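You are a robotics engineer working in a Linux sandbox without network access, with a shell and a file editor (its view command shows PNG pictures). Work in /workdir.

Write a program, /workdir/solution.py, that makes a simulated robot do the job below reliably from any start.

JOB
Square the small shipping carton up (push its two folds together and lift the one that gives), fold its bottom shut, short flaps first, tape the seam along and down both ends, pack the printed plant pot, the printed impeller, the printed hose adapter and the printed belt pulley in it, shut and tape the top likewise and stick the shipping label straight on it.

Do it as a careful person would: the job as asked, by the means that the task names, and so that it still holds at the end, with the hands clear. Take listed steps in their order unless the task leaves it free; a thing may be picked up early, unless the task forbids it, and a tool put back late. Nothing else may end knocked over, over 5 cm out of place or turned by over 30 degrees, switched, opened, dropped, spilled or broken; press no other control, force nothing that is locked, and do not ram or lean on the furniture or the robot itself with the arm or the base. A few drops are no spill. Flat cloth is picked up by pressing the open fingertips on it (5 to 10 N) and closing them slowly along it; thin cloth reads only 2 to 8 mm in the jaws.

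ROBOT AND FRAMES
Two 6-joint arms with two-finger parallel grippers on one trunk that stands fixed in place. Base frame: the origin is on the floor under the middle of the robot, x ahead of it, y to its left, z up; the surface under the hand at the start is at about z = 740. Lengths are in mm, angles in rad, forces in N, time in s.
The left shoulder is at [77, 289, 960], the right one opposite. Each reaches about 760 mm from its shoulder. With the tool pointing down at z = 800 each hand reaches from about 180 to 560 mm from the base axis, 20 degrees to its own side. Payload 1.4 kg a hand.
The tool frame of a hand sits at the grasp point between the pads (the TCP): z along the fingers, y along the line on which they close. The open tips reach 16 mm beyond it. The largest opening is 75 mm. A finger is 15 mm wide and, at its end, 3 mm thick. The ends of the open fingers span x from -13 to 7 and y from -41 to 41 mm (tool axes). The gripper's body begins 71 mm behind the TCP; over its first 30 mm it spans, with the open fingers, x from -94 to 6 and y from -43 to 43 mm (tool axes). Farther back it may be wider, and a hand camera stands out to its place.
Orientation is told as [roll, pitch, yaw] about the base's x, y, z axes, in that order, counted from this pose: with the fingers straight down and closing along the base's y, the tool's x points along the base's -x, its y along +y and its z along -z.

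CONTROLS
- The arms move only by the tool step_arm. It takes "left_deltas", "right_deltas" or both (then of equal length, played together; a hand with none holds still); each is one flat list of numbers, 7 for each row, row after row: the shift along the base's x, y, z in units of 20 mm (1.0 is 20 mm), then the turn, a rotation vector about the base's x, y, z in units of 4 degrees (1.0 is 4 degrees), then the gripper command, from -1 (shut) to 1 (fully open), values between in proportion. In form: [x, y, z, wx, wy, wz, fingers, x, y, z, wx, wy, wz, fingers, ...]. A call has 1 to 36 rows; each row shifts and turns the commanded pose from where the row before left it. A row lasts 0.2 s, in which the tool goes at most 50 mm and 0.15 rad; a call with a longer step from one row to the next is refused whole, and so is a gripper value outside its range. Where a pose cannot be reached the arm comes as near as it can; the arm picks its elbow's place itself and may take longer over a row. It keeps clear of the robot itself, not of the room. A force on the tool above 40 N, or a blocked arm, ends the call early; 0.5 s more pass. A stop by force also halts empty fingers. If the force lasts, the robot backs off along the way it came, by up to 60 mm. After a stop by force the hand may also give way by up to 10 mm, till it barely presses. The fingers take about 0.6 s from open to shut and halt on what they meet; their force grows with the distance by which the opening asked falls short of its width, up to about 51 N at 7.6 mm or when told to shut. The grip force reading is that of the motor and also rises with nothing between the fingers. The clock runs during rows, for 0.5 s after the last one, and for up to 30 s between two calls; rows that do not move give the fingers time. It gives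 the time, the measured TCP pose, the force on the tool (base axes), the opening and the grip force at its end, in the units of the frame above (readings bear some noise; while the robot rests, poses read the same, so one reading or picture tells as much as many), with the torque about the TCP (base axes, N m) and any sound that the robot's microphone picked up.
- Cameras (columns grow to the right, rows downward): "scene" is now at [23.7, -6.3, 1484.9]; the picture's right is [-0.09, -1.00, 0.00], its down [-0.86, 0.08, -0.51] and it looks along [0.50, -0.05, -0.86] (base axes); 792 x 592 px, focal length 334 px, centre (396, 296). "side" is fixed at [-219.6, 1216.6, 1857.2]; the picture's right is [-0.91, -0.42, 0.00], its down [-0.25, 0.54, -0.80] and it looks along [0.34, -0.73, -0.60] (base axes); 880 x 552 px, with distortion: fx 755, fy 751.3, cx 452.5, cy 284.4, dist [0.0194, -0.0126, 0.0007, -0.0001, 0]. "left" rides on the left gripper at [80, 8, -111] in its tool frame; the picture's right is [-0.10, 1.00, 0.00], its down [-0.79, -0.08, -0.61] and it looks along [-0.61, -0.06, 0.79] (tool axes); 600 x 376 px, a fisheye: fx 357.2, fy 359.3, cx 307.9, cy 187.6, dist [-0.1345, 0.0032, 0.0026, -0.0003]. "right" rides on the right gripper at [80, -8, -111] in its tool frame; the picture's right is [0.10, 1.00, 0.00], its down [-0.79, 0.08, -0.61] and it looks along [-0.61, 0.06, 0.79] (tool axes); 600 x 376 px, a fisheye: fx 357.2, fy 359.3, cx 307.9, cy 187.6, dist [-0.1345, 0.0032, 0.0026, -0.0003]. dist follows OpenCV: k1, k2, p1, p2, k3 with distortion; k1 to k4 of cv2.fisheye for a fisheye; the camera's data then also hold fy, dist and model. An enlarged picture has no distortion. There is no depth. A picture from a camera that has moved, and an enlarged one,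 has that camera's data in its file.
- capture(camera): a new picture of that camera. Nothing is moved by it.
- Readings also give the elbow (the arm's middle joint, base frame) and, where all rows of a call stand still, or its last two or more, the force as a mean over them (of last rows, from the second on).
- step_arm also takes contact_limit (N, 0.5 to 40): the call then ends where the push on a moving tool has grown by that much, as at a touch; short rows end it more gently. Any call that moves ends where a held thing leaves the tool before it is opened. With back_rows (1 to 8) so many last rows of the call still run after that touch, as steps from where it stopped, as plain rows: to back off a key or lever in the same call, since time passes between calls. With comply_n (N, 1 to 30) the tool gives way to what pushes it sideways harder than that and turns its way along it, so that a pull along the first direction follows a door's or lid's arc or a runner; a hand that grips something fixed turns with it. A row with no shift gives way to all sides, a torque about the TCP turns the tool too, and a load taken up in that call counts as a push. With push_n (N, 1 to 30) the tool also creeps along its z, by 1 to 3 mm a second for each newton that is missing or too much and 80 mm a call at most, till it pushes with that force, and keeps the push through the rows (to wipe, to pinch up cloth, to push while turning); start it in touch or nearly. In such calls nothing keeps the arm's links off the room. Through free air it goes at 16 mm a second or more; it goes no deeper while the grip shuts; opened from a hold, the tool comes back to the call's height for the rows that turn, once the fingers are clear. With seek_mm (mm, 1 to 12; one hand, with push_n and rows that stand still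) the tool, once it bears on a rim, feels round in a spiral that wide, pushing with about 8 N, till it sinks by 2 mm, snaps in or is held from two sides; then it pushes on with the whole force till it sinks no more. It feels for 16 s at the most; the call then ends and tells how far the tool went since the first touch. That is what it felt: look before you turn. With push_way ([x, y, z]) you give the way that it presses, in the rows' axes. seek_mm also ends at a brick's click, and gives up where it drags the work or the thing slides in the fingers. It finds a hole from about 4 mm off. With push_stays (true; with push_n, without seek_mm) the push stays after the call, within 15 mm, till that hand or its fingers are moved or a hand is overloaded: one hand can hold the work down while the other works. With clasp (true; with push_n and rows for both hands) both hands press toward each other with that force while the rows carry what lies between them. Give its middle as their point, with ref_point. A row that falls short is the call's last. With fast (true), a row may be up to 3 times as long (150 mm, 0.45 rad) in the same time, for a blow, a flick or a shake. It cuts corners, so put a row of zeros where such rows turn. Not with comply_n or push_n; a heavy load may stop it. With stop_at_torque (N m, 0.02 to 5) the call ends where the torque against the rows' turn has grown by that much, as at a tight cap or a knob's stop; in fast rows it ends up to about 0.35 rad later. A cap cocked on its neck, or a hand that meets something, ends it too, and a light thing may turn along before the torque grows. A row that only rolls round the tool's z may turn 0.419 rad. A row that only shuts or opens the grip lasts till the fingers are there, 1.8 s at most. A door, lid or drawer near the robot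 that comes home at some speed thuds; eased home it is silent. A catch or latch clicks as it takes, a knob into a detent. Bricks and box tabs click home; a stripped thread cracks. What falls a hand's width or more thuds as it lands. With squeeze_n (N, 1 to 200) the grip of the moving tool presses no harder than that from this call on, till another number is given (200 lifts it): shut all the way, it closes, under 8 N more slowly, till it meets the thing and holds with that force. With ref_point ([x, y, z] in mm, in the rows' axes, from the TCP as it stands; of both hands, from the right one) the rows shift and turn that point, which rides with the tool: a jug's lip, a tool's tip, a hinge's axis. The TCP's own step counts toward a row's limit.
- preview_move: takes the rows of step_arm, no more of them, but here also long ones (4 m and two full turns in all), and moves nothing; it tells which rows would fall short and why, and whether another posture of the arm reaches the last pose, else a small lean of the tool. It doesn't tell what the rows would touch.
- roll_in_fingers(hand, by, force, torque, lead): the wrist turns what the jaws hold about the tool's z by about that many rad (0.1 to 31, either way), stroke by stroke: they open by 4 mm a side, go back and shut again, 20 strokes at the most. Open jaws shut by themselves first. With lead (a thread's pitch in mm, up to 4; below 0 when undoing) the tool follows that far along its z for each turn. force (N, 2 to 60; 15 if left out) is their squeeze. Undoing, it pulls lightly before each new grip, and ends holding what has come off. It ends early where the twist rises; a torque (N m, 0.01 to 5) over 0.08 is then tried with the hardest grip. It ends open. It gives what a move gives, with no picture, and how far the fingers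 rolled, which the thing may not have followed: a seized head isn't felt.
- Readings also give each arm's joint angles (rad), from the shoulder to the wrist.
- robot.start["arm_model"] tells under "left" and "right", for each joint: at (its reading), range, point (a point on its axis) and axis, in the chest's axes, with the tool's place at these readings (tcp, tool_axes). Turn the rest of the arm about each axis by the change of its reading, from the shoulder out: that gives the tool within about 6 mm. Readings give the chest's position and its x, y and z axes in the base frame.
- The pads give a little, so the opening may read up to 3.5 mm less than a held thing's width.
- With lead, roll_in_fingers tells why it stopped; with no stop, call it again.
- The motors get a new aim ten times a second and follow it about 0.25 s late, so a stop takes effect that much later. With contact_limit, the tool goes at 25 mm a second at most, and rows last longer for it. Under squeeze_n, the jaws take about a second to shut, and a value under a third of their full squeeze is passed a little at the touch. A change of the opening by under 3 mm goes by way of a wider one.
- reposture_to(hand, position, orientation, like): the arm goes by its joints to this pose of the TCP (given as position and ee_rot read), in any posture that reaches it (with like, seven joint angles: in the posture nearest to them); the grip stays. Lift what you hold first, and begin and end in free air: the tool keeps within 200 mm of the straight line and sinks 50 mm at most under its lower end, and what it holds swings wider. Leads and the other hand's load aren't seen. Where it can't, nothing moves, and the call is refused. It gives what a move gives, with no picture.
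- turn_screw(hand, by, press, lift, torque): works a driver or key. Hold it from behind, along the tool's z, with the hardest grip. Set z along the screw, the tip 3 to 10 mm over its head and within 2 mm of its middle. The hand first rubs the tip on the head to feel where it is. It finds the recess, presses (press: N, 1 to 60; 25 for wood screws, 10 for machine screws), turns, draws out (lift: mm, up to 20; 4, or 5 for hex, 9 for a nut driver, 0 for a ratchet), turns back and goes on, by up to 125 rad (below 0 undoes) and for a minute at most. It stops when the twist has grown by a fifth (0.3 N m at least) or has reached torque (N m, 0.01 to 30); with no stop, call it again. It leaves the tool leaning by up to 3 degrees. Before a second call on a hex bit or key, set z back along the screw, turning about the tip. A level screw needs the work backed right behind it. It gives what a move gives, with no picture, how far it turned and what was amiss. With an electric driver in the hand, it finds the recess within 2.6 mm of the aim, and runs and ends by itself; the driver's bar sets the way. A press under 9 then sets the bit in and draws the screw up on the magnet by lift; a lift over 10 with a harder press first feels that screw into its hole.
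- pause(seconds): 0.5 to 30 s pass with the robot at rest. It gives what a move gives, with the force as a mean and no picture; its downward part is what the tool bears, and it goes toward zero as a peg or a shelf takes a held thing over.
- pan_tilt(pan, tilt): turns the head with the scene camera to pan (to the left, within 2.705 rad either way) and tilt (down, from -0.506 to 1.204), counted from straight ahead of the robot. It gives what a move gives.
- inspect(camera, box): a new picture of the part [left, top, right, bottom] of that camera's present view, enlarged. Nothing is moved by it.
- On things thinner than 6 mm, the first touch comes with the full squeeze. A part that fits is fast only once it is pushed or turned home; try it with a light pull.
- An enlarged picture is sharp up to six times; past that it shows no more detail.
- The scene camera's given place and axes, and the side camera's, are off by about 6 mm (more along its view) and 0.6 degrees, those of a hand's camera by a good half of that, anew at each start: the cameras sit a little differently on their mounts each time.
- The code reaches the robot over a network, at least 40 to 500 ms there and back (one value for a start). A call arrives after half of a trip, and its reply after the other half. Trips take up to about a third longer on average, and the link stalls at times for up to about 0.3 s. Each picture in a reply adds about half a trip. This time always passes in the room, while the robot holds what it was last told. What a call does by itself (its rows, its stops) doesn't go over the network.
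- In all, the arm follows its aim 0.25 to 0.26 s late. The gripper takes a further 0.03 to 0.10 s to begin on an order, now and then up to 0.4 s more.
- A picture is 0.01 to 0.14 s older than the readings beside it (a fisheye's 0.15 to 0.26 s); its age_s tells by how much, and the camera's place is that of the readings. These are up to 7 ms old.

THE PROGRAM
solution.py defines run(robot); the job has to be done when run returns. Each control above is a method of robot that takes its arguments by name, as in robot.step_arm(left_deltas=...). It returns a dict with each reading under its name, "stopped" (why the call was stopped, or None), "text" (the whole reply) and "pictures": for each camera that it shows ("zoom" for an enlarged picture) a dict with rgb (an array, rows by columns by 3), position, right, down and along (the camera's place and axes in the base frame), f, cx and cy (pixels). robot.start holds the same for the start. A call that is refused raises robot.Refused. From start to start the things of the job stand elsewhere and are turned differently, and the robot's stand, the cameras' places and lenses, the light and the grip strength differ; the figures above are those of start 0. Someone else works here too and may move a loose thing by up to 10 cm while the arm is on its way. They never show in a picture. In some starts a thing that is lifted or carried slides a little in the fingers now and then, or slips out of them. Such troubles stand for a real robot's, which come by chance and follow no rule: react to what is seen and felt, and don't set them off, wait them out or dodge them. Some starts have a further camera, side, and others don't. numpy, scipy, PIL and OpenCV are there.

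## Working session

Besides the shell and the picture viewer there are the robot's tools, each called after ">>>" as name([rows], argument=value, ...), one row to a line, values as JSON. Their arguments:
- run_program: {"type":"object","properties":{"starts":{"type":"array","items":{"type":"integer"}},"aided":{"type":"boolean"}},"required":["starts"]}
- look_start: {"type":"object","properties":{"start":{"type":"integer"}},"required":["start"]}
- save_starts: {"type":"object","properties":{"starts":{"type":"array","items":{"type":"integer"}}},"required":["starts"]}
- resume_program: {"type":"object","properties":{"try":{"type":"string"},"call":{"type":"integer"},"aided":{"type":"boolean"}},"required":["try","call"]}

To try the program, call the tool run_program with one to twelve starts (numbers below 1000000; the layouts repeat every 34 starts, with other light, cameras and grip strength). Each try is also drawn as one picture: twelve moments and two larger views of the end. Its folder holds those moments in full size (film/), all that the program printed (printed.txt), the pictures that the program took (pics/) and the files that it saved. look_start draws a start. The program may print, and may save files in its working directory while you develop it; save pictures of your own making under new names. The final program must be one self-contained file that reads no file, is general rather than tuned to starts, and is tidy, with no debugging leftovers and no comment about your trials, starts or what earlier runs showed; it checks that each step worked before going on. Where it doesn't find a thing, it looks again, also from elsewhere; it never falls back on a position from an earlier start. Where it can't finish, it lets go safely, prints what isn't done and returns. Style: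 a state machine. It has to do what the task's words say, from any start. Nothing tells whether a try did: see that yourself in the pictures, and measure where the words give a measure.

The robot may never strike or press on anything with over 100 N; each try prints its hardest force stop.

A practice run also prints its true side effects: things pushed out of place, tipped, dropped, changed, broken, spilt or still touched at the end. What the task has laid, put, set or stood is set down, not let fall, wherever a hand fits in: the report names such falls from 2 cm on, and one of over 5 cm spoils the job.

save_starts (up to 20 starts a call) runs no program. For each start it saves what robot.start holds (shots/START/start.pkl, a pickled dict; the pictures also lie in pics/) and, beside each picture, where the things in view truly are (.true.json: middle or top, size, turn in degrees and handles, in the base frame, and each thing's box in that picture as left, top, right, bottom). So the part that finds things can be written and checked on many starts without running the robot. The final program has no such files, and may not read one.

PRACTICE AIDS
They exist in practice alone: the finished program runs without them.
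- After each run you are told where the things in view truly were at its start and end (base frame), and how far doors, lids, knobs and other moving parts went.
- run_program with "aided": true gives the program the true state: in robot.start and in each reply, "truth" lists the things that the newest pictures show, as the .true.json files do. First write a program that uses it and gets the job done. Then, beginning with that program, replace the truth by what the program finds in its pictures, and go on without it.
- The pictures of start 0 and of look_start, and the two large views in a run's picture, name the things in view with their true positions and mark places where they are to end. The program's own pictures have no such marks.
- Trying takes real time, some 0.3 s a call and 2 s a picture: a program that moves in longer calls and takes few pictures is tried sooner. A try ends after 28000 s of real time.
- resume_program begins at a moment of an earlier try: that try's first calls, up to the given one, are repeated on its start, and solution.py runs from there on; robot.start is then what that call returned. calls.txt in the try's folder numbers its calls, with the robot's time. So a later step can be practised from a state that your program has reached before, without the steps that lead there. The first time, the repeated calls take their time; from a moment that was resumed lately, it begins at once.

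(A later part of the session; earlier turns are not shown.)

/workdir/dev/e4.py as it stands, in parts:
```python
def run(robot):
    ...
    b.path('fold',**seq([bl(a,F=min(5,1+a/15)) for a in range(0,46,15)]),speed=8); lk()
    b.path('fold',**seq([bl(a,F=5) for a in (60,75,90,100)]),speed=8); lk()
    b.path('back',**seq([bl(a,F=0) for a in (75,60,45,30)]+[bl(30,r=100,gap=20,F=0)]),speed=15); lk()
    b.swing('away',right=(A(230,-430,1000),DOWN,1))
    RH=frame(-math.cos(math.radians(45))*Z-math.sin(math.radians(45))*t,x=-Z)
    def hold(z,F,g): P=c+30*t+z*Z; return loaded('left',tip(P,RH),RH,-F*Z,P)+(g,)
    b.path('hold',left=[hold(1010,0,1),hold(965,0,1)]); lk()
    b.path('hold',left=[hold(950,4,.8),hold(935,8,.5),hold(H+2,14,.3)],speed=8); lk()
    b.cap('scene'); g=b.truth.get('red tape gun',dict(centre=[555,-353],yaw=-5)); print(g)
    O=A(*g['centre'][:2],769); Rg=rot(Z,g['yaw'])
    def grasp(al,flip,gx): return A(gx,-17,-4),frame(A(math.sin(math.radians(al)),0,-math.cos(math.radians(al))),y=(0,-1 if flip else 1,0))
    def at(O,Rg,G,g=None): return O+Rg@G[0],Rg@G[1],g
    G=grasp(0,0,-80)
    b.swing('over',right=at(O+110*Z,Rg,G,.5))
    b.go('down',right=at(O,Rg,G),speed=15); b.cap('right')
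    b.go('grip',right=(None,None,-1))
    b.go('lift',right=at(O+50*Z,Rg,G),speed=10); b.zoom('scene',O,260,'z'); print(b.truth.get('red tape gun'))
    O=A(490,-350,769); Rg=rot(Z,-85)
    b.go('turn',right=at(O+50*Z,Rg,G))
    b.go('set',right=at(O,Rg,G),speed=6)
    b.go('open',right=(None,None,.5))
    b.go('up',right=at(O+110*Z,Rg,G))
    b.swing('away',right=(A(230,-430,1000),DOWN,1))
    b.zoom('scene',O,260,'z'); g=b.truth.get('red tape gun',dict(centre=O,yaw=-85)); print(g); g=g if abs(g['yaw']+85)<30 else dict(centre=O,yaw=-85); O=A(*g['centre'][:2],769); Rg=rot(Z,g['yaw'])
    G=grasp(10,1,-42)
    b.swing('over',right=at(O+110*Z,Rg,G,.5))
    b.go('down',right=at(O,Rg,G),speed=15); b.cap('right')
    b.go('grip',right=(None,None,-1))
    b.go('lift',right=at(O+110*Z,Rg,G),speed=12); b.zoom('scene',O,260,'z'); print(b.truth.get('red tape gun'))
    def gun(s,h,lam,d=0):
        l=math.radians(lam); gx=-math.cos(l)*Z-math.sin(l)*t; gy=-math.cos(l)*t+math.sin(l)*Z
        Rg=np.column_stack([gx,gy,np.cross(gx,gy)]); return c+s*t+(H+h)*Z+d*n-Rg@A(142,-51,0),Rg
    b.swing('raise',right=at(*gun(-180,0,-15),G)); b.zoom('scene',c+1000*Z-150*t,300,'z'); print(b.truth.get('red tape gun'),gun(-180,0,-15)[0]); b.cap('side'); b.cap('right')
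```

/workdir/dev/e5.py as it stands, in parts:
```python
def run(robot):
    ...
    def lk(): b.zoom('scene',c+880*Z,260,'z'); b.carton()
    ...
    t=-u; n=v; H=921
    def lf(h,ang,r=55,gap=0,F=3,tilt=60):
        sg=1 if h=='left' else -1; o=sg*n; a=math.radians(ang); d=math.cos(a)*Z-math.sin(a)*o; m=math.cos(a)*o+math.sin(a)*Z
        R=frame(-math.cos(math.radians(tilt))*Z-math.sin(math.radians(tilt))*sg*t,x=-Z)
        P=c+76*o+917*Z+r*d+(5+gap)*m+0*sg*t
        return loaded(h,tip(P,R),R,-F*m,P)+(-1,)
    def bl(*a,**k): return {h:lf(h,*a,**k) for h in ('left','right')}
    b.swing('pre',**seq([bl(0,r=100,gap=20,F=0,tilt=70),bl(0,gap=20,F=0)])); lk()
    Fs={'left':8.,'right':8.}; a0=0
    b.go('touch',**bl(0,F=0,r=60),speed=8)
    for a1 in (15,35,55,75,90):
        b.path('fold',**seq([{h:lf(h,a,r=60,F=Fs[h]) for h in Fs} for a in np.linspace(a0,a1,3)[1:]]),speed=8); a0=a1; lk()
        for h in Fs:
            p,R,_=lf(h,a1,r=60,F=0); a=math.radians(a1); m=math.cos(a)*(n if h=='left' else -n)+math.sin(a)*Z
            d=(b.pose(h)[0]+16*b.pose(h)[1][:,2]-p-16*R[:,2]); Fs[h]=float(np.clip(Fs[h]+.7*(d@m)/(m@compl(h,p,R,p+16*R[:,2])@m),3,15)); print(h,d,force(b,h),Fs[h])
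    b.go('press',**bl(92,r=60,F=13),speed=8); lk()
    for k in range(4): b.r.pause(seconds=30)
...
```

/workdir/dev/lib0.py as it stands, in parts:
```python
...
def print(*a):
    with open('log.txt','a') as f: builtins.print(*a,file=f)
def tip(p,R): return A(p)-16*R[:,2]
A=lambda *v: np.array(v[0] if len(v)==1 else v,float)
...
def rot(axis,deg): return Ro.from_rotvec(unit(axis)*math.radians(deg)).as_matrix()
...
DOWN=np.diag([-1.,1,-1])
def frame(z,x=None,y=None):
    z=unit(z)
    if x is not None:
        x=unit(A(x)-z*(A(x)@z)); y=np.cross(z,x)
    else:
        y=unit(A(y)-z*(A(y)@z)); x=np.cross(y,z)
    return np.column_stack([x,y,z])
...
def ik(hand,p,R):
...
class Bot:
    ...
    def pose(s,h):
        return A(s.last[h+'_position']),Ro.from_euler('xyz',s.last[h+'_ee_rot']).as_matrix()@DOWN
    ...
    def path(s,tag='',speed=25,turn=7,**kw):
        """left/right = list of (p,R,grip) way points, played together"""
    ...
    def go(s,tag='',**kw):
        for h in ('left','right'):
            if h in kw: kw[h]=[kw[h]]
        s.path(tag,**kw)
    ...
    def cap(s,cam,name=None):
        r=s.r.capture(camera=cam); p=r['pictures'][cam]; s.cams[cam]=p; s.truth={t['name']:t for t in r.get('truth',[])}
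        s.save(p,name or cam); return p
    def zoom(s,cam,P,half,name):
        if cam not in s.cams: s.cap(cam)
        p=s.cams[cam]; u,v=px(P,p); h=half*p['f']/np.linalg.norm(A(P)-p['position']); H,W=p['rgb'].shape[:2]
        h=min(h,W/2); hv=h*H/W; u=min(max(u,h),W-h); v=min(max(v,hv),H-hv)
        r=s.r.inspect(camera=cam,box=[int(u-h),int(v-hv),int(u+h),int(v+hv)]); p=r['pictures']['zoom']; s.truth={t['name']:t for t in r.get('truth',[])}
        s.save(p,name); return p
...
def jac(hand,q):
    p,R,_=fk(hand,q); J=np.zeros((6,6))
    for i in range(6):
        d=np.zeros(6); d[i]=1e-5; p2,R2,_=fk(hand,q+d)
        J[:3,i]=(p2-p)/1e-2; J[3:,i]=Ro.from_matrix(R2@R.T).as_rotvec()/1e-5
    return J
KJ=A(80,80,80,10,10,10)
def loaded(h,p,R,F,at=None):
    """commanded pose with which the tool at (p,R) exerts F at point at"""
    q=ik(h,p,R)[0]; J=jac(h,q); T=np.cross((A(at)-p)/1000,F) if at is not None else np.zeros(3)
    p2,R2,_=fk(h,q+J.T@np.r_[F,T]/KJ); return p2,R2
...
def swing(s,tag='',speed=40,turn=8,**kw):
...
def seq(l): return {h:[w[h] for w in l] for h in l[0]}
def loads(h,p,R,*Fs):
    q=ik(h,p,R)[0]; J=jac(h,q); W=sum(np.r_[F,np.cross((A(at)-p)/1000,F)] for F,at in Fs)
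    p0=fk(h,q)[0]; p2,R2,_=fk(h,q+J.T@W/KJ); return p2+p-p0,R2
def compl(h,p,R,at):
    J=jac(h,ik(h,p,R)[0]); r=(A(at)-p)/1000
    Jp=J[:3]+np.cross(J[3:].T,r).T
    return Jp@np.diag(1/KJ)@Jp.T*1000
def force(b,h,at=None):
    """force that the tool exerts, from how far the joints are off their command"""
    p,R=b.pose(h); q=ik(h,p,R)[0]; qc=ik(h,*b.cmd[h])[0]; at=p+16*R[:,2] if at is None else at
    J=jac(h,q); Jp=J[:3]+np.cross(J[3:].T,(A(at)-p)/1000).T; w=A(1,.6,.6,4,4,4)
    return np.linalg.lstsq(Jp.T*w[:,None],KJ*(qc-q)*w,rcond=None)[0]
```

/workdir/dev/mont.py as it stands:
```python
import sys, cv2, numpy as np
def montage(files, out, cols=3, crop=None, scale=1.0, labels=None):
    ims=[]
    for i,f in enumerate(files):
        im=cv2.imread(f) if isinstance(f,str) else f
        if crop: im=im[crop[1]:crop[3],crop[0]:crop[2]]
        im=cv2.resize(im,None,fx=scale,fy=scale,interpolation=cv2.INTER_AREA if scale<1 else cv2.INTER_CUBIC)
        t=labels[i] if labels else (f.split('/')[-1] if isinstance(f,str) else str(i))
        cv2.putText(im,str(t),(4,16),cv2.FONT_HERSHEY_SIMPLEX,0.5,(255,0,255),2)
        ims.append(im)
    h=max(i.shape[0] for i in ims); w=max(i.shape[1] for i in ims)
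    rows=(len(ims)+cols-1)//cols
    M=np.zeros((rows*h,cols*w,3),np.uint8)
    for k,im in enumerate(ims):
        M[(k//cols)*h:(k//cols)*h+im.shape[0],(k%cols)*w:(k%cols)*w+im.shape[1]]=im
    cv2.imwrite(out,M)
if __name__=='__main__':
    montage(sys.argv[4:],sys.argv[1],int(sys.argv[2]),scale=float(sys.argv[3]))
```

>>> resume_program(try="017_start8", call=76, aided=true)

```text
start 8: the program ran to its end; ended at 332 s after 22 calls; force stops 0; side effects: none; picture: runs/018_start8/film.png
truly, at the start (base frame, mm): small shipping carton middle [424.0, -26.0, 742.0], turned -79.0 degrees; printed plant pot middle [364.0, 359.0, 764.0], turned -7.0 degrees; small shipping carton inside top [380.0, -34.0, 818.0], turned -79.0 degrees; printed impeller middle [611.0, 130.0, 753.0], turned 91.0 degrees; printed hose adapter middle [311.0, -262.0, 759.0], turned 70.0 degrees; printed belt pulley middle [319.0, -412.0, 751.0], turned -21.0 degrees; shipping label middle [567.0, 278.0, 815.0], turned -43.0 degrees; small shipping carton back bottom flap middle [365.0, -190.0, 751.0], turned to 0.0 degrees (shut 90.0, open 0.0); cooling duct middle [355.0, 482.0, 750.0], turned -90.0 degrees; steel thumb nut middle [350.0, 600.0, 749.0], turned -90.0 degrees; small shipping carton back wall middle [452.0, -173.0, 751.0], turned to 178.0 degrees (shut 90.0, open 0.0); silicone heater cover middle [440.0, 470.0, 751.0], turned -90.0 degrees; small shipping carton front bottom flap middle [337.0, -43.0, 742.0], turned to 0.0 degrees (shut 90.0, open 0.0); small shipping carton left bottom flap middle [334.0, -7.0, 748.0], turned to 0.0 degrees (shut 90.0, open 0.0); clogged nozzle middle [520.0, 484.0, 764.0], turned -90.0 degrees; small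 shipping carton back top flap middle [539.0, -157.0, 751.0], turned to 0.0 degrees (shut 90.0, open 0.0)
truly, at the end (base frame, mm): small shipping carton middle [390.0, -7.0, 866.0], turned -77.0 degrees; printed plant pot middle [364.0, 359.0, 764.0], turned -7.0 degrees; small shipping carton inside top [465.0, 9.0, 911.0], turned -77.0 degrees; printed impeller middle [611.0, 130.0, 753.0], turned 91.0 degrees; printed hose adapter middle [311.0, -262.0, 759.0], turned 70.0 degrees; printed belt pulley middle [319.0, -412.0, 751.0], turned -21.0 degrees; shipping label middle [567.0, 278.0, 815.0], turned -43.0 degrees; small shipping carton front bottom flap middle [408.0, -3.0, 950.0], turned to 29.3 degrees (shut 90.0, open 0.0); small shipping carton back bottom flap middle [517.0, 14.0, 946.0], turned to 40.2 degrees (shut 90.0, open 0.0); small shipping carton left bottom flap middle [448.0, 78.0, 908.0], turned to 97.2 degrees (shut 90.0, open 0.0); small shipping carton right bottom flap middle [483.0, -66.0, 909.0], turned to 96.8 degrees (shut 90.0, open 0.0); small shipping carton back wall middle [541.0, 20.0, 866.0], turned to 92.5 degrees (shut 90.0, open 0.0); small shipping carton left wall middle [441.0, 115.0, 866.0], turned to 87.5 degrees (shut 90.0, open 0.0); small shipping carton right wall middle [490.0, -103.0, 866.0], turned to 87.5 degrees (shut 90.0, open 0.0); small shipping carton front top flap middle [389.0, -8.0, 778.0], turned to -1.2 degrees (shut 90.0, open 0.0); small shipping carton back top flap middle [540.0, 20.0, 778.0], turned to 1.6 degrees (shut 90.0, open 0.0)
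truly, parts that move: small shipping carton back bottom flap turns from 90 (shut) to 0 (open) degrees: 0 at the start, 0 to 81.4 on the way, 40.2 at the end; small shipping carton back wall turns from 90 (shut) to 0 (open) degrees: 178 at the start, 92.3 to 178 on the way, 92.5 at the end; small shipping carton front bottom flap turns from 90 (shut) to 0 (open) degrees: 0 at the start, 0 to 55.2 on the way, 29.3 at the end; small shipping carton left bottom flap turns from 90 (shut) to 0 (open) degrees: 0 at the start, 0 to 172 on the way, 97.2 at the end; small shipping carton back top flap turns from 90 (shut) to 0 (open) degrees: 0 at the start, 0 to 15 on the way, 1.6 at the end; small shipping carton right bottom flap turns from 90 (shut) to 0 (open) degrees: 75.5 at the start, 75.5 to 171.6 on the way, 96.8 at the end; small shipping carton right wall turns from 90 (shut) to 0 (open) degrees: 87.4 at the start, 87.4 to 87.7 on the way, 87.5 at the end; small shipping carton left wall turns from 90 (shut) to 0 (open) degrees: 87.4 at the start, 87.4 to 87.7 on the way, 87.5 at the end
```

```bash
cd /workdir; ./lg | sed "s/'name': 'red tape gun', //; s/'size.*'yaw/yaw/"; d=$(ls -d runs/* | tail -1); python3 dev/mont.py view/a.png 4 0.45 $(ls $d/*.png | grep -v film | tail -n 8)
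```

```text
runs/018_start8 21:04:53
==== live from call 76
   carton: =([344, 5, 866], -89, 90) bb=0.1 bt=1.2 bw=92.6 fb=0 ft=0.1 lb=97.4 lw=87.4 rb=97 rw=87.4
#77 [170] touch | l 508,21,986 e 8,3,1 r 0,-2,1 F 15,-1,3 w0.0 | r 336,-12,984 e -3,2,-2 r 0,1,0 F -3,0,0 w0.0 
#78 [173] fold | l 484,20,984 e 48,8,16 r -1,-13,3 F -2,2,-1 w0.0 | r 361,-17,983 e -37,6,-5 r 1,9,4 F -14,-3,-2 w0.0 
   carton: =([346, -8, 866], -79, 90) bb=15.1 bt=0.8 bw=92.6 fb=16.6 ft=0.2 lb=97.4 lw=87.4 rb=96.9 rw=87.4
left [-0.1  2.9 -0.7] [-7.5 -1.2 -2.9] 7.97834620138575
right [ 7.1 -4.  -1.8] [ 6.7  1.2 -2.2] 7.084713350484125
#80 [175] fold | l 466,17,975 e 48,-2,28 r -4,-14,1 F 10,0,5 w0.0 | r 375,-14,975 e -28,11,10 r 3,6,4 F -14,-4,3 w0.0 
   carton: =([345, -7, 866], -79, 90) bb=38.4 bt=0.5 bw=92.6 fb=34.8 ft=0.5 lb=97.3 lw=87.4 rb=96.9 rw=87.4
left [ 1.2  0.5 -2.3] [-6.7 -0.  -4.5] 7.949312888890538
right [ 1.  -1.6 -1.7] [ 5.7  0.6 -3.9] 6.815936576167454
#82 [177] fold | l 434,21,949 e 24,-5,25 r -4,-7,0 F 3,1,6 w0.0 | r 391,-12,963 e -14,16,23 r 5,1,4 F -5,0,7 w0.0 
   carton: =([351, -7, 866], -79, 90) bb=81.4 bt=4.6 bw=92.3 fb=55.2 lb=97.3 lt=-0 lw=87.7 rb=96.9 rw=87.7
left [-16.2   5.1 -15.2] [-2.5 -1.2 -5.1] 5.9358259021032325
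right [ 1.2  0.9 -0.9] [ 3.7 -0.5 -5. ] 6.591109945848097
#84 [179] fold | l 429,23,943 e 11,-5,31 r -4,-4,0 F 8,2,9 w0.0 | r 397,-10,958 e -3,18,44 r 8,-2,3 F -4,-5,11 w0.0 
   carton: =([362, -7, 866], -77, 90) bb=72.6 bw=92.6 fb=54 ft=-3.9 lb=97.3 lt=-0 lw=87.4 rb=96.9 rw=87.4
left [-9.9  6.8 -2.7] [ 0.7 -3.7 -7.2] 5.405571245423774
right [-3.6  2.2 13.6] [ 3.4  2.6 -9.8] 8.621745804369667
#86 [181] fold | l 438,24,944 e 14,-5,44 r -6,-5,-1 F 3,4,12 w0.0 | r 396,-6,952 e 9,27,66 r 12,-5,4 F -4,-4,14 w0.0 
   carton: =([368, -5, 866], -77, 90) bb=71.1 bt=11.1 bw=92.6 fb=54.1 ft=-9.1 lb=97.3 lw=87.4 rb=96.9 rw=87.4
left [ 2.9  7.7 14.2] [  2.1  -6.4 -10.6] 7.098467001097526
right [-8.6  6.3 22.9] [  3.2   3.8 -14.6] 11.501396729228402
#88 [183] press | l 442,25,942 e 34,-24,81 r -12,-11,-2 F -4,5,17 w0.0 | r 386,-8,939 e 14,37,76 r 15,-6,5 F -5,-2,16 w0.0 
   carton: =([373, -4, 865], -77, 90) bb=70.3 bt=14.8 bw=92.6 fb=53.9 ft=-12.8 lb=97.3 lw=87.4 rb=96.9 rw=87.4
   carton: =([375, -5, 864], -77, 90) bb=71.3 bt=15 bw=92.6 fb=53.7 ft=-13.9 lb=97.2 lw=87.4 rb=96.8 rw=87.4
#95 [311] back | l 466,18,1025 e -1,1,1 r 0,0,0 F -8,1,-6 w0.0 | r 374,-11,1020 e 1,2,-5 r 0,0,0 F 4,0,1 w0.0 
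   carton: =([390, -7, 866], -77, 90) bb=40.2 bt=1.6 bw=92.5 fb=29.3 ft=-1.2 lb=97.2 lw=87.5 rb=96.8 rw=87.5
   carton: =([390, -7, 866], -77, 90) bb=40.2 bt=1.6 bw=92.5 fb=29.3 ft=-1.2 lb=97.2 lw=87.5 rb=96.8 rw=87.5
```

View /workdir/view/a.png

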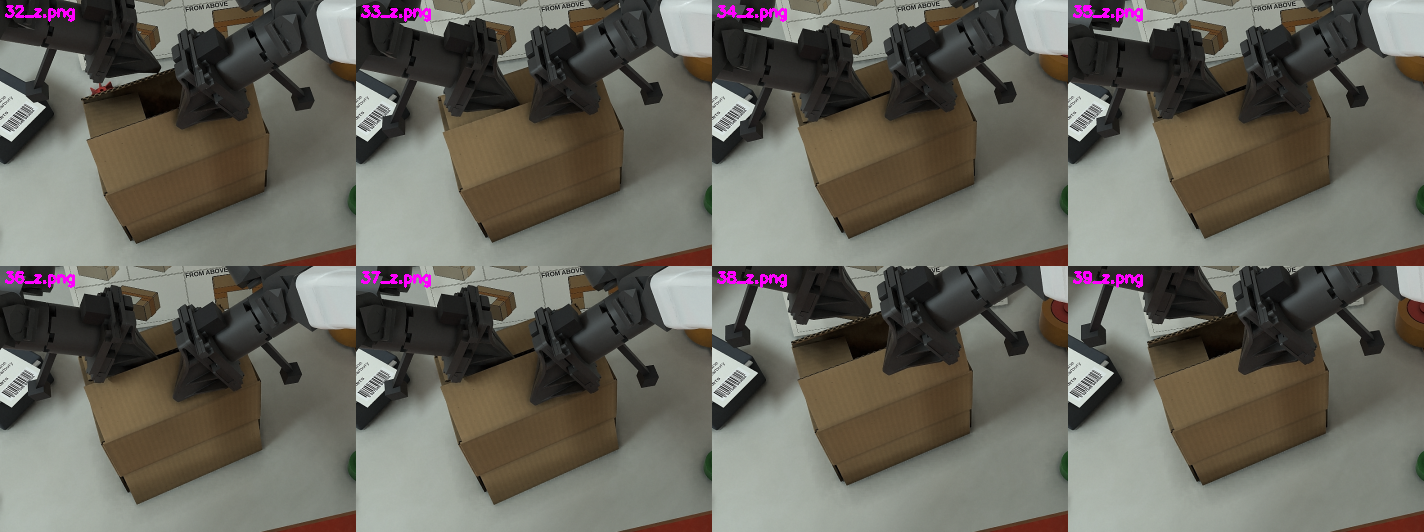

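```bash
cd /workdir; cat >> dev/lib0.py <<'E'
def box(b):
    T=b.truth; N='small shipping carton'; t=T[N]; u=rot(Z,t['yaw'])@X; v=np.cross(Z,u); c=A(*t['centre'][:2],0)
    i=A(*T[N+' inside']['top'][:2],0); sg=np.sign((i-c)@v)
    return c+77*sg*v,u,v
E
python3 - <<'E'
s=open('dev/e5.py').read()
i=s.index("    Fs={'left':8.")
s=s[:i]+'''    Fs={'left':7.5,'right':7.5}; a0=0
    rr=lambda a: 58-12*a/90
    b.go('touch',**bl(0,F=0,r=58),speed=8)
    for a1 in (14,28,42,54,66,78,90):
        b.path('fold',**seq([{h:lf(h,a,r=rr(a),F=Fs[h]) for h in Fs} for a in np.linspace(a0,a1,3)[1:]]),speed=8); a0=a1
        if a1 in (42,66,90): lk()
        for h in Fs:
            p,R,_=lf(h,a1,r=rr(a1),F=0); a=math.radians(a1); m=math.cos(a)*(n if h=='left' else -n)+math.sin(a)*Z
            d=(b.pose(h)[0]+16*b.pose(h)[1][:,2]-p-16*R[:,2]); Fs[h]=float(np.clip(Fs[h]+.6*(d@m)/(m@compl(h,p,R,p+16*R[:,2])@m),3,15)); print(h,d,force(b,h),round(Fs[h],1))
    b.go('press',**bl(92,r=46,F=13),speed=8); b.r.pause(seconds=6); lk()
    b.path('back',**seq([bl(a,r=46,F=0) for a in (75,60,45)]+[bl(30,r=100,gap=20,F=0)]),speed=12)
    b.swing('away',right=(A(230,-430,1000),DOWN,1)); lk()
    c,u,v=box(b); t=-u; n=v
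    RH=frame(-math.cos(math.radians(45))*Z-math.sin(math.radians(45))*t,x=-Z)
    def hold(z,F,g): P=c+30*t+z*Z; return loaded('left',tip(P,RH),RH,-F*Z,P)+(g,)
    b.path('hold',left=[hold(1010,0,1),hold(962,0,1)]); lk()
    b.path('hold',left=[hold(950,8,.8),hold(935,12,.4),hold(H+2,20,.1)],speed=8); lk()
'''
e=open('dev/e4.py').read()
s+=e[e.index("    b.cap('scene'); g=b.truth.get('red"):e.index("    def gun(s,h")].replace("b.go('lift',right=at(O+50*Z","b.go('lift',right=at(O+75*Z").replace("b.go('turn',right=at(O+50*Z","b.go('turn',right=at(O+75*Z").replace("b.go('lift',right=at(O+110*Z","b.go('lift',right=at(O+150*Z").replace("; b.cap('right')","")
s+='''    b.cap('scene'); c,u,v=box(b); t=-u; n=v
    def gun(s,h,lam,F=(0,0,0),d=0):
        l=math.radians(lam); gx=-math.cos(l)*Z-math.sin(l)*t; gy=-math.cos(l)*t+math.sin(l)*Z
        Rg=np.column_stack([gx,gy,np.cross(gx,gy)]); P=c+s*t+(H+h)*Z+d*n; O=P-Rg@A(142,-51,0); p,R,_=at(O,Rg,G)
        return loads('right',p,R,(5.5*Z,O+Rg@A(25,-5,-3)),(A(F),P))
    b.swing('raise',right=gun(-180,0,-15)); b.zoom('scene',c+950*Z-100*t,260,'z'); print(b.truth.get('red tape gun'),c,t); b.cap('side')
'''
open('dev/e5.py','w').write(s)
E
./mk e5 017 76 | grep -v name | tail -5
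```

```text
#104 [205] turn 
#110 [217] over 
#116 [228] raise 

last: #116 [228] raise | r 437,-252,1143 e 1,1
```

>>> resume_program(try="017_start8", call=76, aided=true)

```text
start 8: the program ran to its end; ended at 249 s after 42 calls; force stops 0; side effects: order box back is still touched; order box left bottom is still touched; order gun is still touched; order box back bottom is still touched; picture: runs/019_start8/film.png
truly, at the start (base frame, mm): small shipping carton middle [424.0, -26.0, 742.0], turned -79.0 degrees; printed plant pot middle [364.0, 359.0, 764.0], turned -7.0 degrees; small shipping carton inside top [380.0, -34.0, 818.0], turned -79.0 degrees; printed impeller middle [611.0, 130.0, 753.0], turned 91.0 degrees; printed hose adapter middle [311.0, -262.0, 759.0], turned 70.0 degrees; printed belt pulley middle [319.0, -412.0, 751.0], turned -21.0 degrees; shipping label middle [567.0, 278.0, 815.0], turned -43.0 degrees; small shipping carton back bottom flap middle [365.0, -190.0, 751.0], turned to 0.0 degrees (shut 90.0, open 0.0); cooling duct middle [355.0, 482.0, 750.0], turned -90.0 degrees; steel thumb nut middle [350.0, 600.0, 749.0], turned -90.0 degrees; small shipping carton back wall middle [452.0, -173.0, 751.0], turned to 178.0 degrees (shut 90.0, open 0.0); silicone heater cover middle [440.0, 470.0, 751.0], turned -90.0 degrees; small shipping carton front bottom flap middle [337.0, -43.0, 742.0], turned to 0.0 degrees (shut 90.0, open 0.0); small shipping carton left bottom flap middle [334.0, -7.0, 748.0], turned to 0.0 degrees (shut 90.0, open 0.0); clogged nozzle middle [520.0, 484.0, 764.0], turned -90.0 degrees; small shipping carton back top flap middle [539.0, -157.0, 751.0], turned to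 0.0 degrees (shut 90.0, open 0.0)
truly, at the end (base frame, mm): small shipping carton middle [347.0, -16.0, 872.0], turned -72.0 degrees; printed plant pot middle [364.0, 359.0, 764.0], turned -7.0 degrees; small shipping carton inside top [422.0, 7.0, 914.0], turned -72.0 degrees; printed impeller middle [611.0, 130.0, 753.0], turned 91.0 degrees; printed hose adapter middle [311.0, -262.0, 759.0], turned 70.0 degrees; printed belt pulley middle [319.0, -412.0, 751.0], turned -21.0 degrees; shipping label middle [567.0, 278.0, 815.0], turned -43.0 degrees; small shipping carton left bottom flap middle [398.0, 75.0, 906.0], turned to 104.3 degrees (shut 90.0, open 0.0); red tape gun middle [509.0, -242.0, 1051.0], turned 105.0 degrees; small shipping carton back bottom flap middle [477.0, 18.0, 949.0], turned to 35.3 degrees (shut 90.0, open 0.0); small shipping carton back wall middle [495.0, 24.0, 866.0], turned to 92.6 degrees (shut 90.0, open 0.0); small shipping carton left wall middle [387.0, 110.0, 869.0], turned to 87.4 degrees (shut 90.0, open 0.0); small shipping carton front bottom flap middle [359.0, -13.0, 959.0], turned to 13.9 degrees (shut 90.0, open 0.0); small shipping carton right bottom flap middle [446.0, -66.0, 911.0], turned to 96.6 degrees (shut 90.0, open 0.0); small shipping carton left top flap middle [385.0, 109.0, 784.0], turned to -0.0 degrees (shut 90.0, open 0.0); small shipping carton back top flap middle [492.0, 23.0, 778.0], turned to 1.0 degrees (shut 90.0, open 0.0)
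truly, parts that move: small shipping carton back bottom flap turns from 90 (shut) to 0 (open) degrees: 0 at the start, 0 to 61.7 on the way, 35.3 at the end; small shipping carton back wall turns from 90 (shut) to 0 (open) degrees: 178 at the start, 92.5 to 178 on the way, 92.6 at the end; small shipping carton front bottom flap turns from 90 (shut) to 0 (open) degrees: 0 at the start, 0 to 34 on the way, 13.9 at the end; small shipping carton left bottom flap turns from 90 (shut) to 0 (open) degrees: 0 at the start, 0 to 104.3 on the way, 104.3 at the end; small shipping carton back top flap turns from 90 (shut) to 0 (open) degrees: 0 at the start, 0 to 1.7 on the way, 1 at the end; small shipping carton right bottom flap turns from 90 (shut) to 0 (open) degrees: 97 at the start, 96.6 to 97 on the way, 96.6 at the end; small shipping carton right wall turns from 90 (shut) to 0 (open) degrees: 87.4 at the start, 87.4 to 87.5 on the way, 87.4 at the end; small shipping carton left wall turns from 90 (shut) to 0 (open) degrees: 87.4 at the start, 87.4 to 87.5 on the way, 87.4 at the end
```

```bash
cd /workdir; ./lg 80 | sed "s/'name': 'red tape gun', //; s/'size.*'yaw/yaw/"; d=$(ls -d runs/* | tail -1); python3 dev/mont.py view/a.png 4 0.45 $(ls $d/*.png | grep -v film | grep -v scene | tail -n 12)
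```

```text
runs/019_start8 21:08:42
==== live from call 76
   carton: =([344, 5, 866], -89, 90) bb=0.1 bt=1.2 bw=92.6 fb=0 ft=0.1 lb=97.4 lw=87.4 rb=97 rw=87.4
#77 [170] touch | l 509,22,985 e 9,4,2 r 0,-2,1 F 10,0,3 w0.0 | r 335,-12,982 e -3,2,-1 r 0,1,0 F -6,-1,-2 w0.0 
#78 [172] fold | l 487,21,983 e 46,9,18 r -1,-12,3 F 10,2,3 w0.0 | r 360,-19,979 e -34,3,-6 r 0,8,3 F -9,-3,2 w0.0 
left [0.7 3.6 2.2] [-6.6 -2.  -3.3] 7.6
right [ 8.  -5.7 -1.9] [ 6.   1.7 -1.5] 6.6
#79 [174] fold | l 481,20,981 e 53,4,31 r -3,-15,2 F 11,1,4 w0.0 | r 365,-18,977 e -31,6,8 r 2,7,3 F -13,-5,3 w0.0 
left [7.4 3.3 5.8] [-6.9 -1.9 -5.5] 8.4
right [ 0.1 -4.9  1.5] [ 6.5  3.2 -4.8] 6.7
#80 [175] fold | l 459,18,962 e 43,-4,31 r -4,-12,1 F 13,0,7 w0.0 | r 375,-15,971 e -24,11,19 r 4,5,3 F -7,-3,7 w0.0 
   carton: =([349, -8, 866], -79, 90) bb=61.3 bt=1.7 bw=92.6 fb=34 ft=-0.9 lb=97.4 lw=87.4 rb=96.9 rw=87.4
left [-5.1  0.9 -4.8] [-5.5 -0.5 -5.5] 7.8
right [-0.5 -2.4  3.5] [ 5.7  2.3 -5.9] 7.1
#82 [177] fold | l 431,20,937 e 14,-5,18 r -3,-4,0 F -2,2,4 w0.0 | r 400,-18,954 e 1,11,19 r 3,-2,2 F -3,-1,4 w0.0 
left [-27.3   4.2 -22.1] [-1.1 -0.7 -3.6] 5.1
right [18.5 -5.7 -5. ] [ 1.2 -0.  -3.5] 5.0
#83 [179] fold | l 438,20,936 e 7,-4,16 r -2,-2,0 F 10,-1,4 w0.0 | r 402,-17,954 e 10,8,25 r 3,-4,0 F -5,-3,6 w0.0 
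   carton: =([397, 0, 866], -77, 90) bb=50.5 bw=92.6 fb=16.3 ft=-2.8 lb=97.3 lt=-0 lw=87.4 rb=96.9 rw=87.4
left [-14.9   4.1 -13.8] [ 0.1 -1.  -2.9] 3.6
right [15.8 -4.2  4.2] [ 0.1  1.2 -3.7] 4.7
#85 [180] fold | l 445,20,935 e 7,-4,16 r -2,-2,0 F 2,0,6 w0.0 | r 403,-14,954 e 16,10,37 r 4,-6,1 F -2,-2,10 w0.0 
left [-4.6  3.1 -5.1] [ 0.1 -1.1 -3. ] 3.1
right [14.5 -1.6 14.4] [ 0.3  2.7 -5.7] 6.1
#86 [182] fold | l 453,20,934 e 9,-3,21 r -2,-3,0 F -2,0,6 w0.0 | r 406,-12,954 e 28,15,55 r 7,-10,2 F 1,-5,16 w0.0 
   carton: =([403, 2, 866], -78, 90) bb=50.8 bw=92.6 fb=17.2 ft=-7.2 lb=97.3 lt=-0 lw=87.4 rb=96.9 rw=87.4
left [3.6 4.1 3.6] [ 0.6 -2.4 -4. ] 3.5
right [16.8  0.7 24.4] [ 0.   4.  -9.7] 8.7
#88 [185] press | l 455,26,918 e 33,-22,58 r -8,-10,-1 F 4,-2,12 w0.0 | r 406,-13,950 e 48,33,85 r 13,-16,3 F -2,-6,21 w0.0 
   carton: =([405, 3, 866], -78, 90) bb=61.7 bw=92.5 fb=16.8 ft=-8.8 lb=97.3 lt=-0 lw=87.5 rb=96.9 rw=87.5
#91 [196] back | l 468,18,1021 e 1,1,-4 r 0,0,0 F -2,0,-2 w0.0 | r 374,-12,1020 e 1,1,-4 r 0,0,0 F -1,-1,-2 w0.0 
#92 [200] away | r 234,-428,999 e 4,2,-1 r 0,0,0 F 6,-2,3 w75.0 
   carton: =([394, 1, 866], -78, 90) bb=36.4 bt=0.7 bw=92.5 fb=14.1 ft=-0.2 lb=97.1 lw=87.5 rb=96.8 rw=87.5
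#94 [202] hold | l 468,58,977 e 8,1,4 r -1,-1,0 F 8,-3,4 w75.0 
   carton: =([394, 1, 866], -78, 90) bb=41.4 bt=0.7 bw=92.5 fb=14.1 lb=97.1 lt=-0 lw=87.5 rb=96.8 rw=87.5
#96 [207] hold | l 454,80,917 e 53,-26,69 r -8,-15,-1 F 2,0,20 w43.4 
   carton: =([346, -17, 870], -72, 92) bb=34.6 bt=1 bw=92.6 fb=14 lb=103.6 lt=-0 lw=87.4 rb=96.7 rw=87.4
{'centre': [555, -353], 'yaw': -5}
#99 [211] over | r 475,-361,876 e 1,2,1 r 0,0,0 F -3,0,-2 w55.9 
#100 [214] down | r 477,-362,767 e 3,1,2 r 0,-1,0 F -1,-1,1 w55.9 
#101 [215] grip | r 476,-362,766 e 2,1,1 r 0,0,0 F -1,0,1 w21.8 
#102 [217] lift | r 463,-360,822 e -11,3,-18 r 1,4,0 F -7,0,-6 w21.8 
{'centre': [541.0, -350.0, 819.0], yaw': -6.0, 'tilt': 4, 'foot_top_z': [778.0, 859.0], 'handles': [[447.0, -358.0, 826.0]]}
#104 [221] turn | r 460,-268,827 e -6,4,-13 r 1,3,0 F 12,-2,-6 w21.8 
#105 [224] set | r 465,-269,767 e -1,3,2 r 1,1,0 F -1,-1,3 w21.8 
#106 [227] open | r 464,-269,768 e -2,3,3 r 1,1,0 F 0,0,1 w55.8 
#107 [228] up | r 467,-269,871 e 1,2,-4 r 0,0,0 F -2,0,-3 w55.8 
#108 [232] away | r 234,-429,998 e 4,1,-2 r 0,0,0 F 3,0,1 w74.8 
{'centre': array([ 490., -350.,  769.]), 'yaw': -85}
#110 [236] over | r 471,-309,874 e 2,0,-1 r 0,0,-1 F -10,-1,0 w55.8 
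#111 [238] down | r 474,-308,766 e 4,2,1 r 0,0,0 F -2,0,2 w55.8 
#112 [239] grip | r 473,-308,766 e 3,2,1 r 0,0,0 F 1,0,1 w21.9 
#113 [243] lift | r 466,-304,895 e -3,6,-20 r 2,3,0 F 0,0,-6 w21.9 
{'centre': [485.0, -342.0, 895.0], yaw': -87.0, 'tilt': 3, 'foot_top_z': [858.0, 932.0], 'handles': [[463.0, -250.0, 899.0]]}
#116 [249] raise | r 509,-235,1099 e -1,2,-44 r 0,8,0 F 2,-1,0 w21.9 
{'centre': [509.0, -242.0, 1051.0], yaw': 105.0, 'tilt': 91, 'foot_top_z': [886.0, 1216.0], 'handles': [[511.0, -252.0, 1146.0]]} [420.2   7.8   0. ] [-0.3  1.  -0. ]
```

View /workdir/view/a.png

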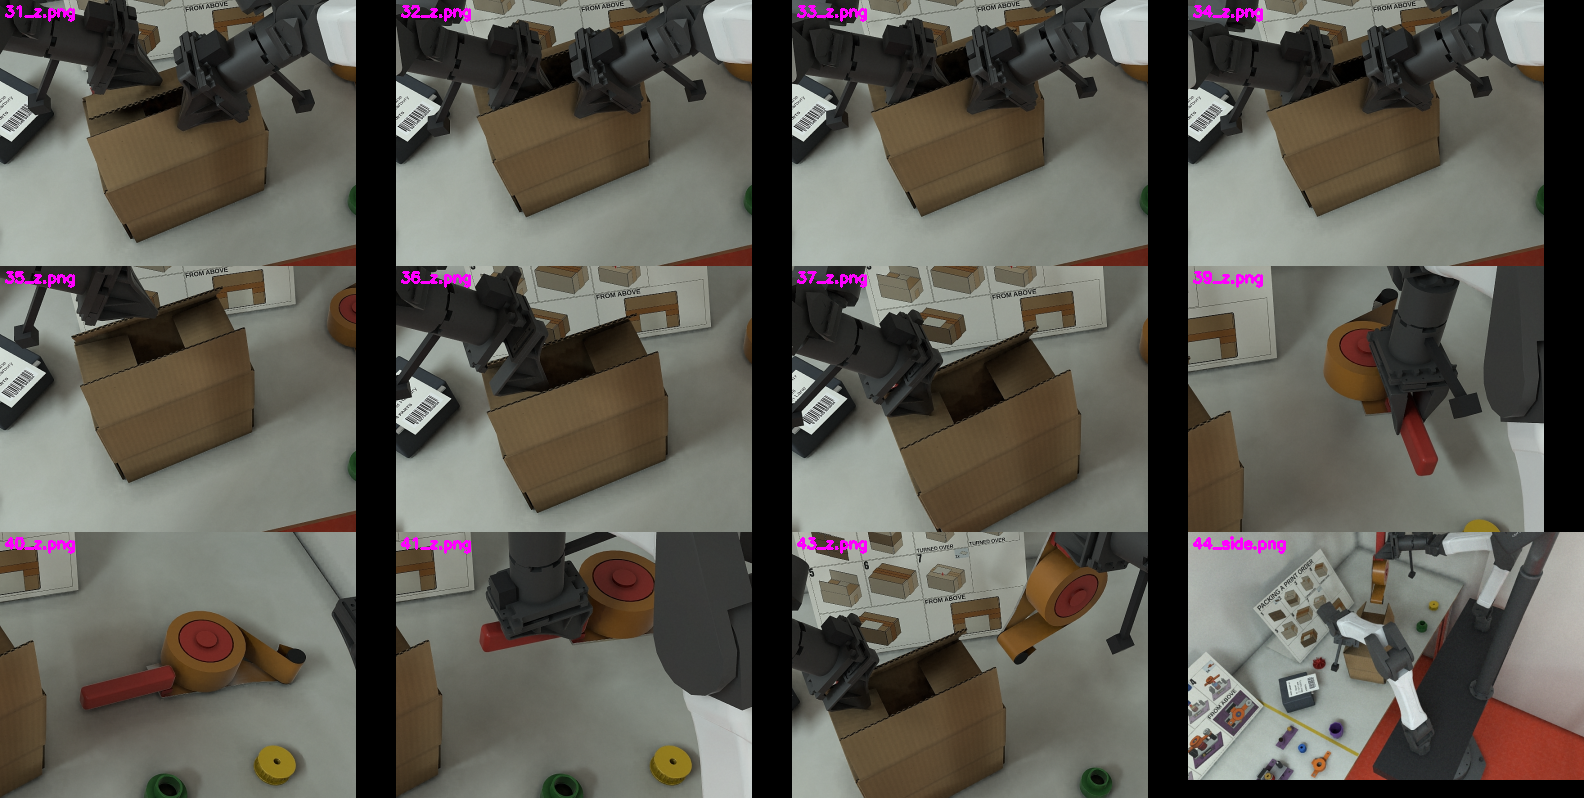

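```bash
cd /workdir; cp dev/e5.py dev/e6.py; cat >> dev/e6.py <<'E'
    c=A(470,-420,0); t=Y; n=X; H=740
    def rl():
        p,R=b.pose('right'); Rg=R@G[1].T; return p-Rg@G[0]+Rg@A(142,-51,0)
    def st(tag,w,pic=True,**k):
        b.path(tag,right=w,**k); P=rl()
        p,R=b.pose('right'); Rg=R@G[1].T; q=ik('right',p,R)[0]; qc=ik('right',*b.cmd['right'])[0]; J=jac('right',q); w=A(1,.6,.6,4,4,4)
        Jp=lambda at: J[:3]+np.cross(J[3:].T,(at-p)/1000).T
        F=np.linalg.lstsq(Jp(P).T*w[:,None],(KJ*(qc-q)-Jp(P+Rg@A(-117,46,-3)).T@(5.5*Z))*w,rcond=None)[0]
        s=''
        if pic: b.zoom('scene',A(470,P[1]-30,800),170,'z'); g=b.truth.get('red tape gun'); s=g and (g['centre'],g['foot_top_z'])
        print('     roller',P,'F',F,s)
    b.swing('over',right=gun(0,120,10))
    st('near',[gun(0,30,10)])
    st('press',[gun(0,11,10,-2*Z)],speed=5)
    st('roll',[gun(40,11,10,-2*Z)],speed=8)
    st('press',[gun(40,11,10,-6*Z)],speed=5)
    st('roll',[gun(90,11,10,-6*Z)],speed=8)
    st('roll',[gun(140,11,10,-6*Z)],speed=8)
    st('lift',[gun(170,35,10)],speed=8)
    st('tilt',[gun(170,20,-20)],speed=8,turn=4)
    st('tilt',[gun(170,16,-40,-3*Z)],speed=8,turn=4)
    st('tilt',[gun(180,16,-55,-6*Z)],speed=8,turn=4)
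    st('lift',[gun(200,60,-40)],speed=8,turn=4); b.cap('side'); print(list(b.truth))
E
./mk e6 019 118 | grep -v name | tail -25
```

```text
     roller [ 492.3 -431.8  778.6] F [-19.1   4.6  17.1] ([509.0, -242.0, 1051.0], [886.0, 1216.0])
#122 [254] press 
     roller [ 478.  -425.8  740.4] F [-22.4   4.8  23.8] ([509.0, -242.0, 1051.0], [886.0, 1216.0])
#124 [256] roll 
     roller [ 479.3 -381.7  740.5] F [-26.1   4.1  27.5] ([509.0, -242.0, 1051.0], [886.0, 1216.0])
#126 [258] press 
     roller [ 445.1 -372.3  706.7] F [-26.7   3.4  37.2] ([509.0, -242.0, 1051.0], [886.0, 1216.0])
#128 [261] roll 
     roller [ 444.1 -322.8  705.9] F [-28.7   2.5  40.3] ([509.0, -242.0, 1051.0], [886.0, 1216.0])
#130 [263] roll 
     roller [ 443.3 -273.6  705.2] F [-25.9   1.3  36.6] ([509.0, -242.0, 1051.0], [886.0, 1216.0])
#132 [266] lift 
     roller [ 492.1 -234.2  780.8] F [-17.9  -0.7  16.2] ([509.0, -242.0, 1051.0], [886.0, 1216.0])
#134 [269] tilt 
     roller [ 486.3 -248.2  762.5] F [-5.4 -3.1  3.1] ([509.0, -242.0, 1051.0], [886.0, 1216.0])
#136 [272] tilt 
     roller [ 462.7 -254.7  728.9] F [ 3.2  1.1 -1. ] ([509.0, -242.0, 1051.0], [886.0, 1216.0])
   LOW MARGIN right [ 477.3 -415.6  838.9] -0.102 [-33.3  47.9 141.2 -93.9  49.3  46. ]
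#138 [275] tilt 
     roller [ 455.2 -249.3  708.1] F [ 6.   2.2 -0.5] ([509.0, -242.0, 1051.0], [886.0, 1216.0])
#140 [279] lift 
     roller [ 471.5 -218.5  795.9] F [ 4.3  3.1 -3.7] ([509.0, -242.0, 1051.0], [886.0, 1216.0])
['small shipping carton', 'printed plant pot', 'small shipping carton inside', 'printed impeller', 'printed hose adapter', 'printed belt pulley', 'shipping label', 'small shipping carton back bottom f

last: #140 [279] lift | r 483,-364,913 e -1,2,
```

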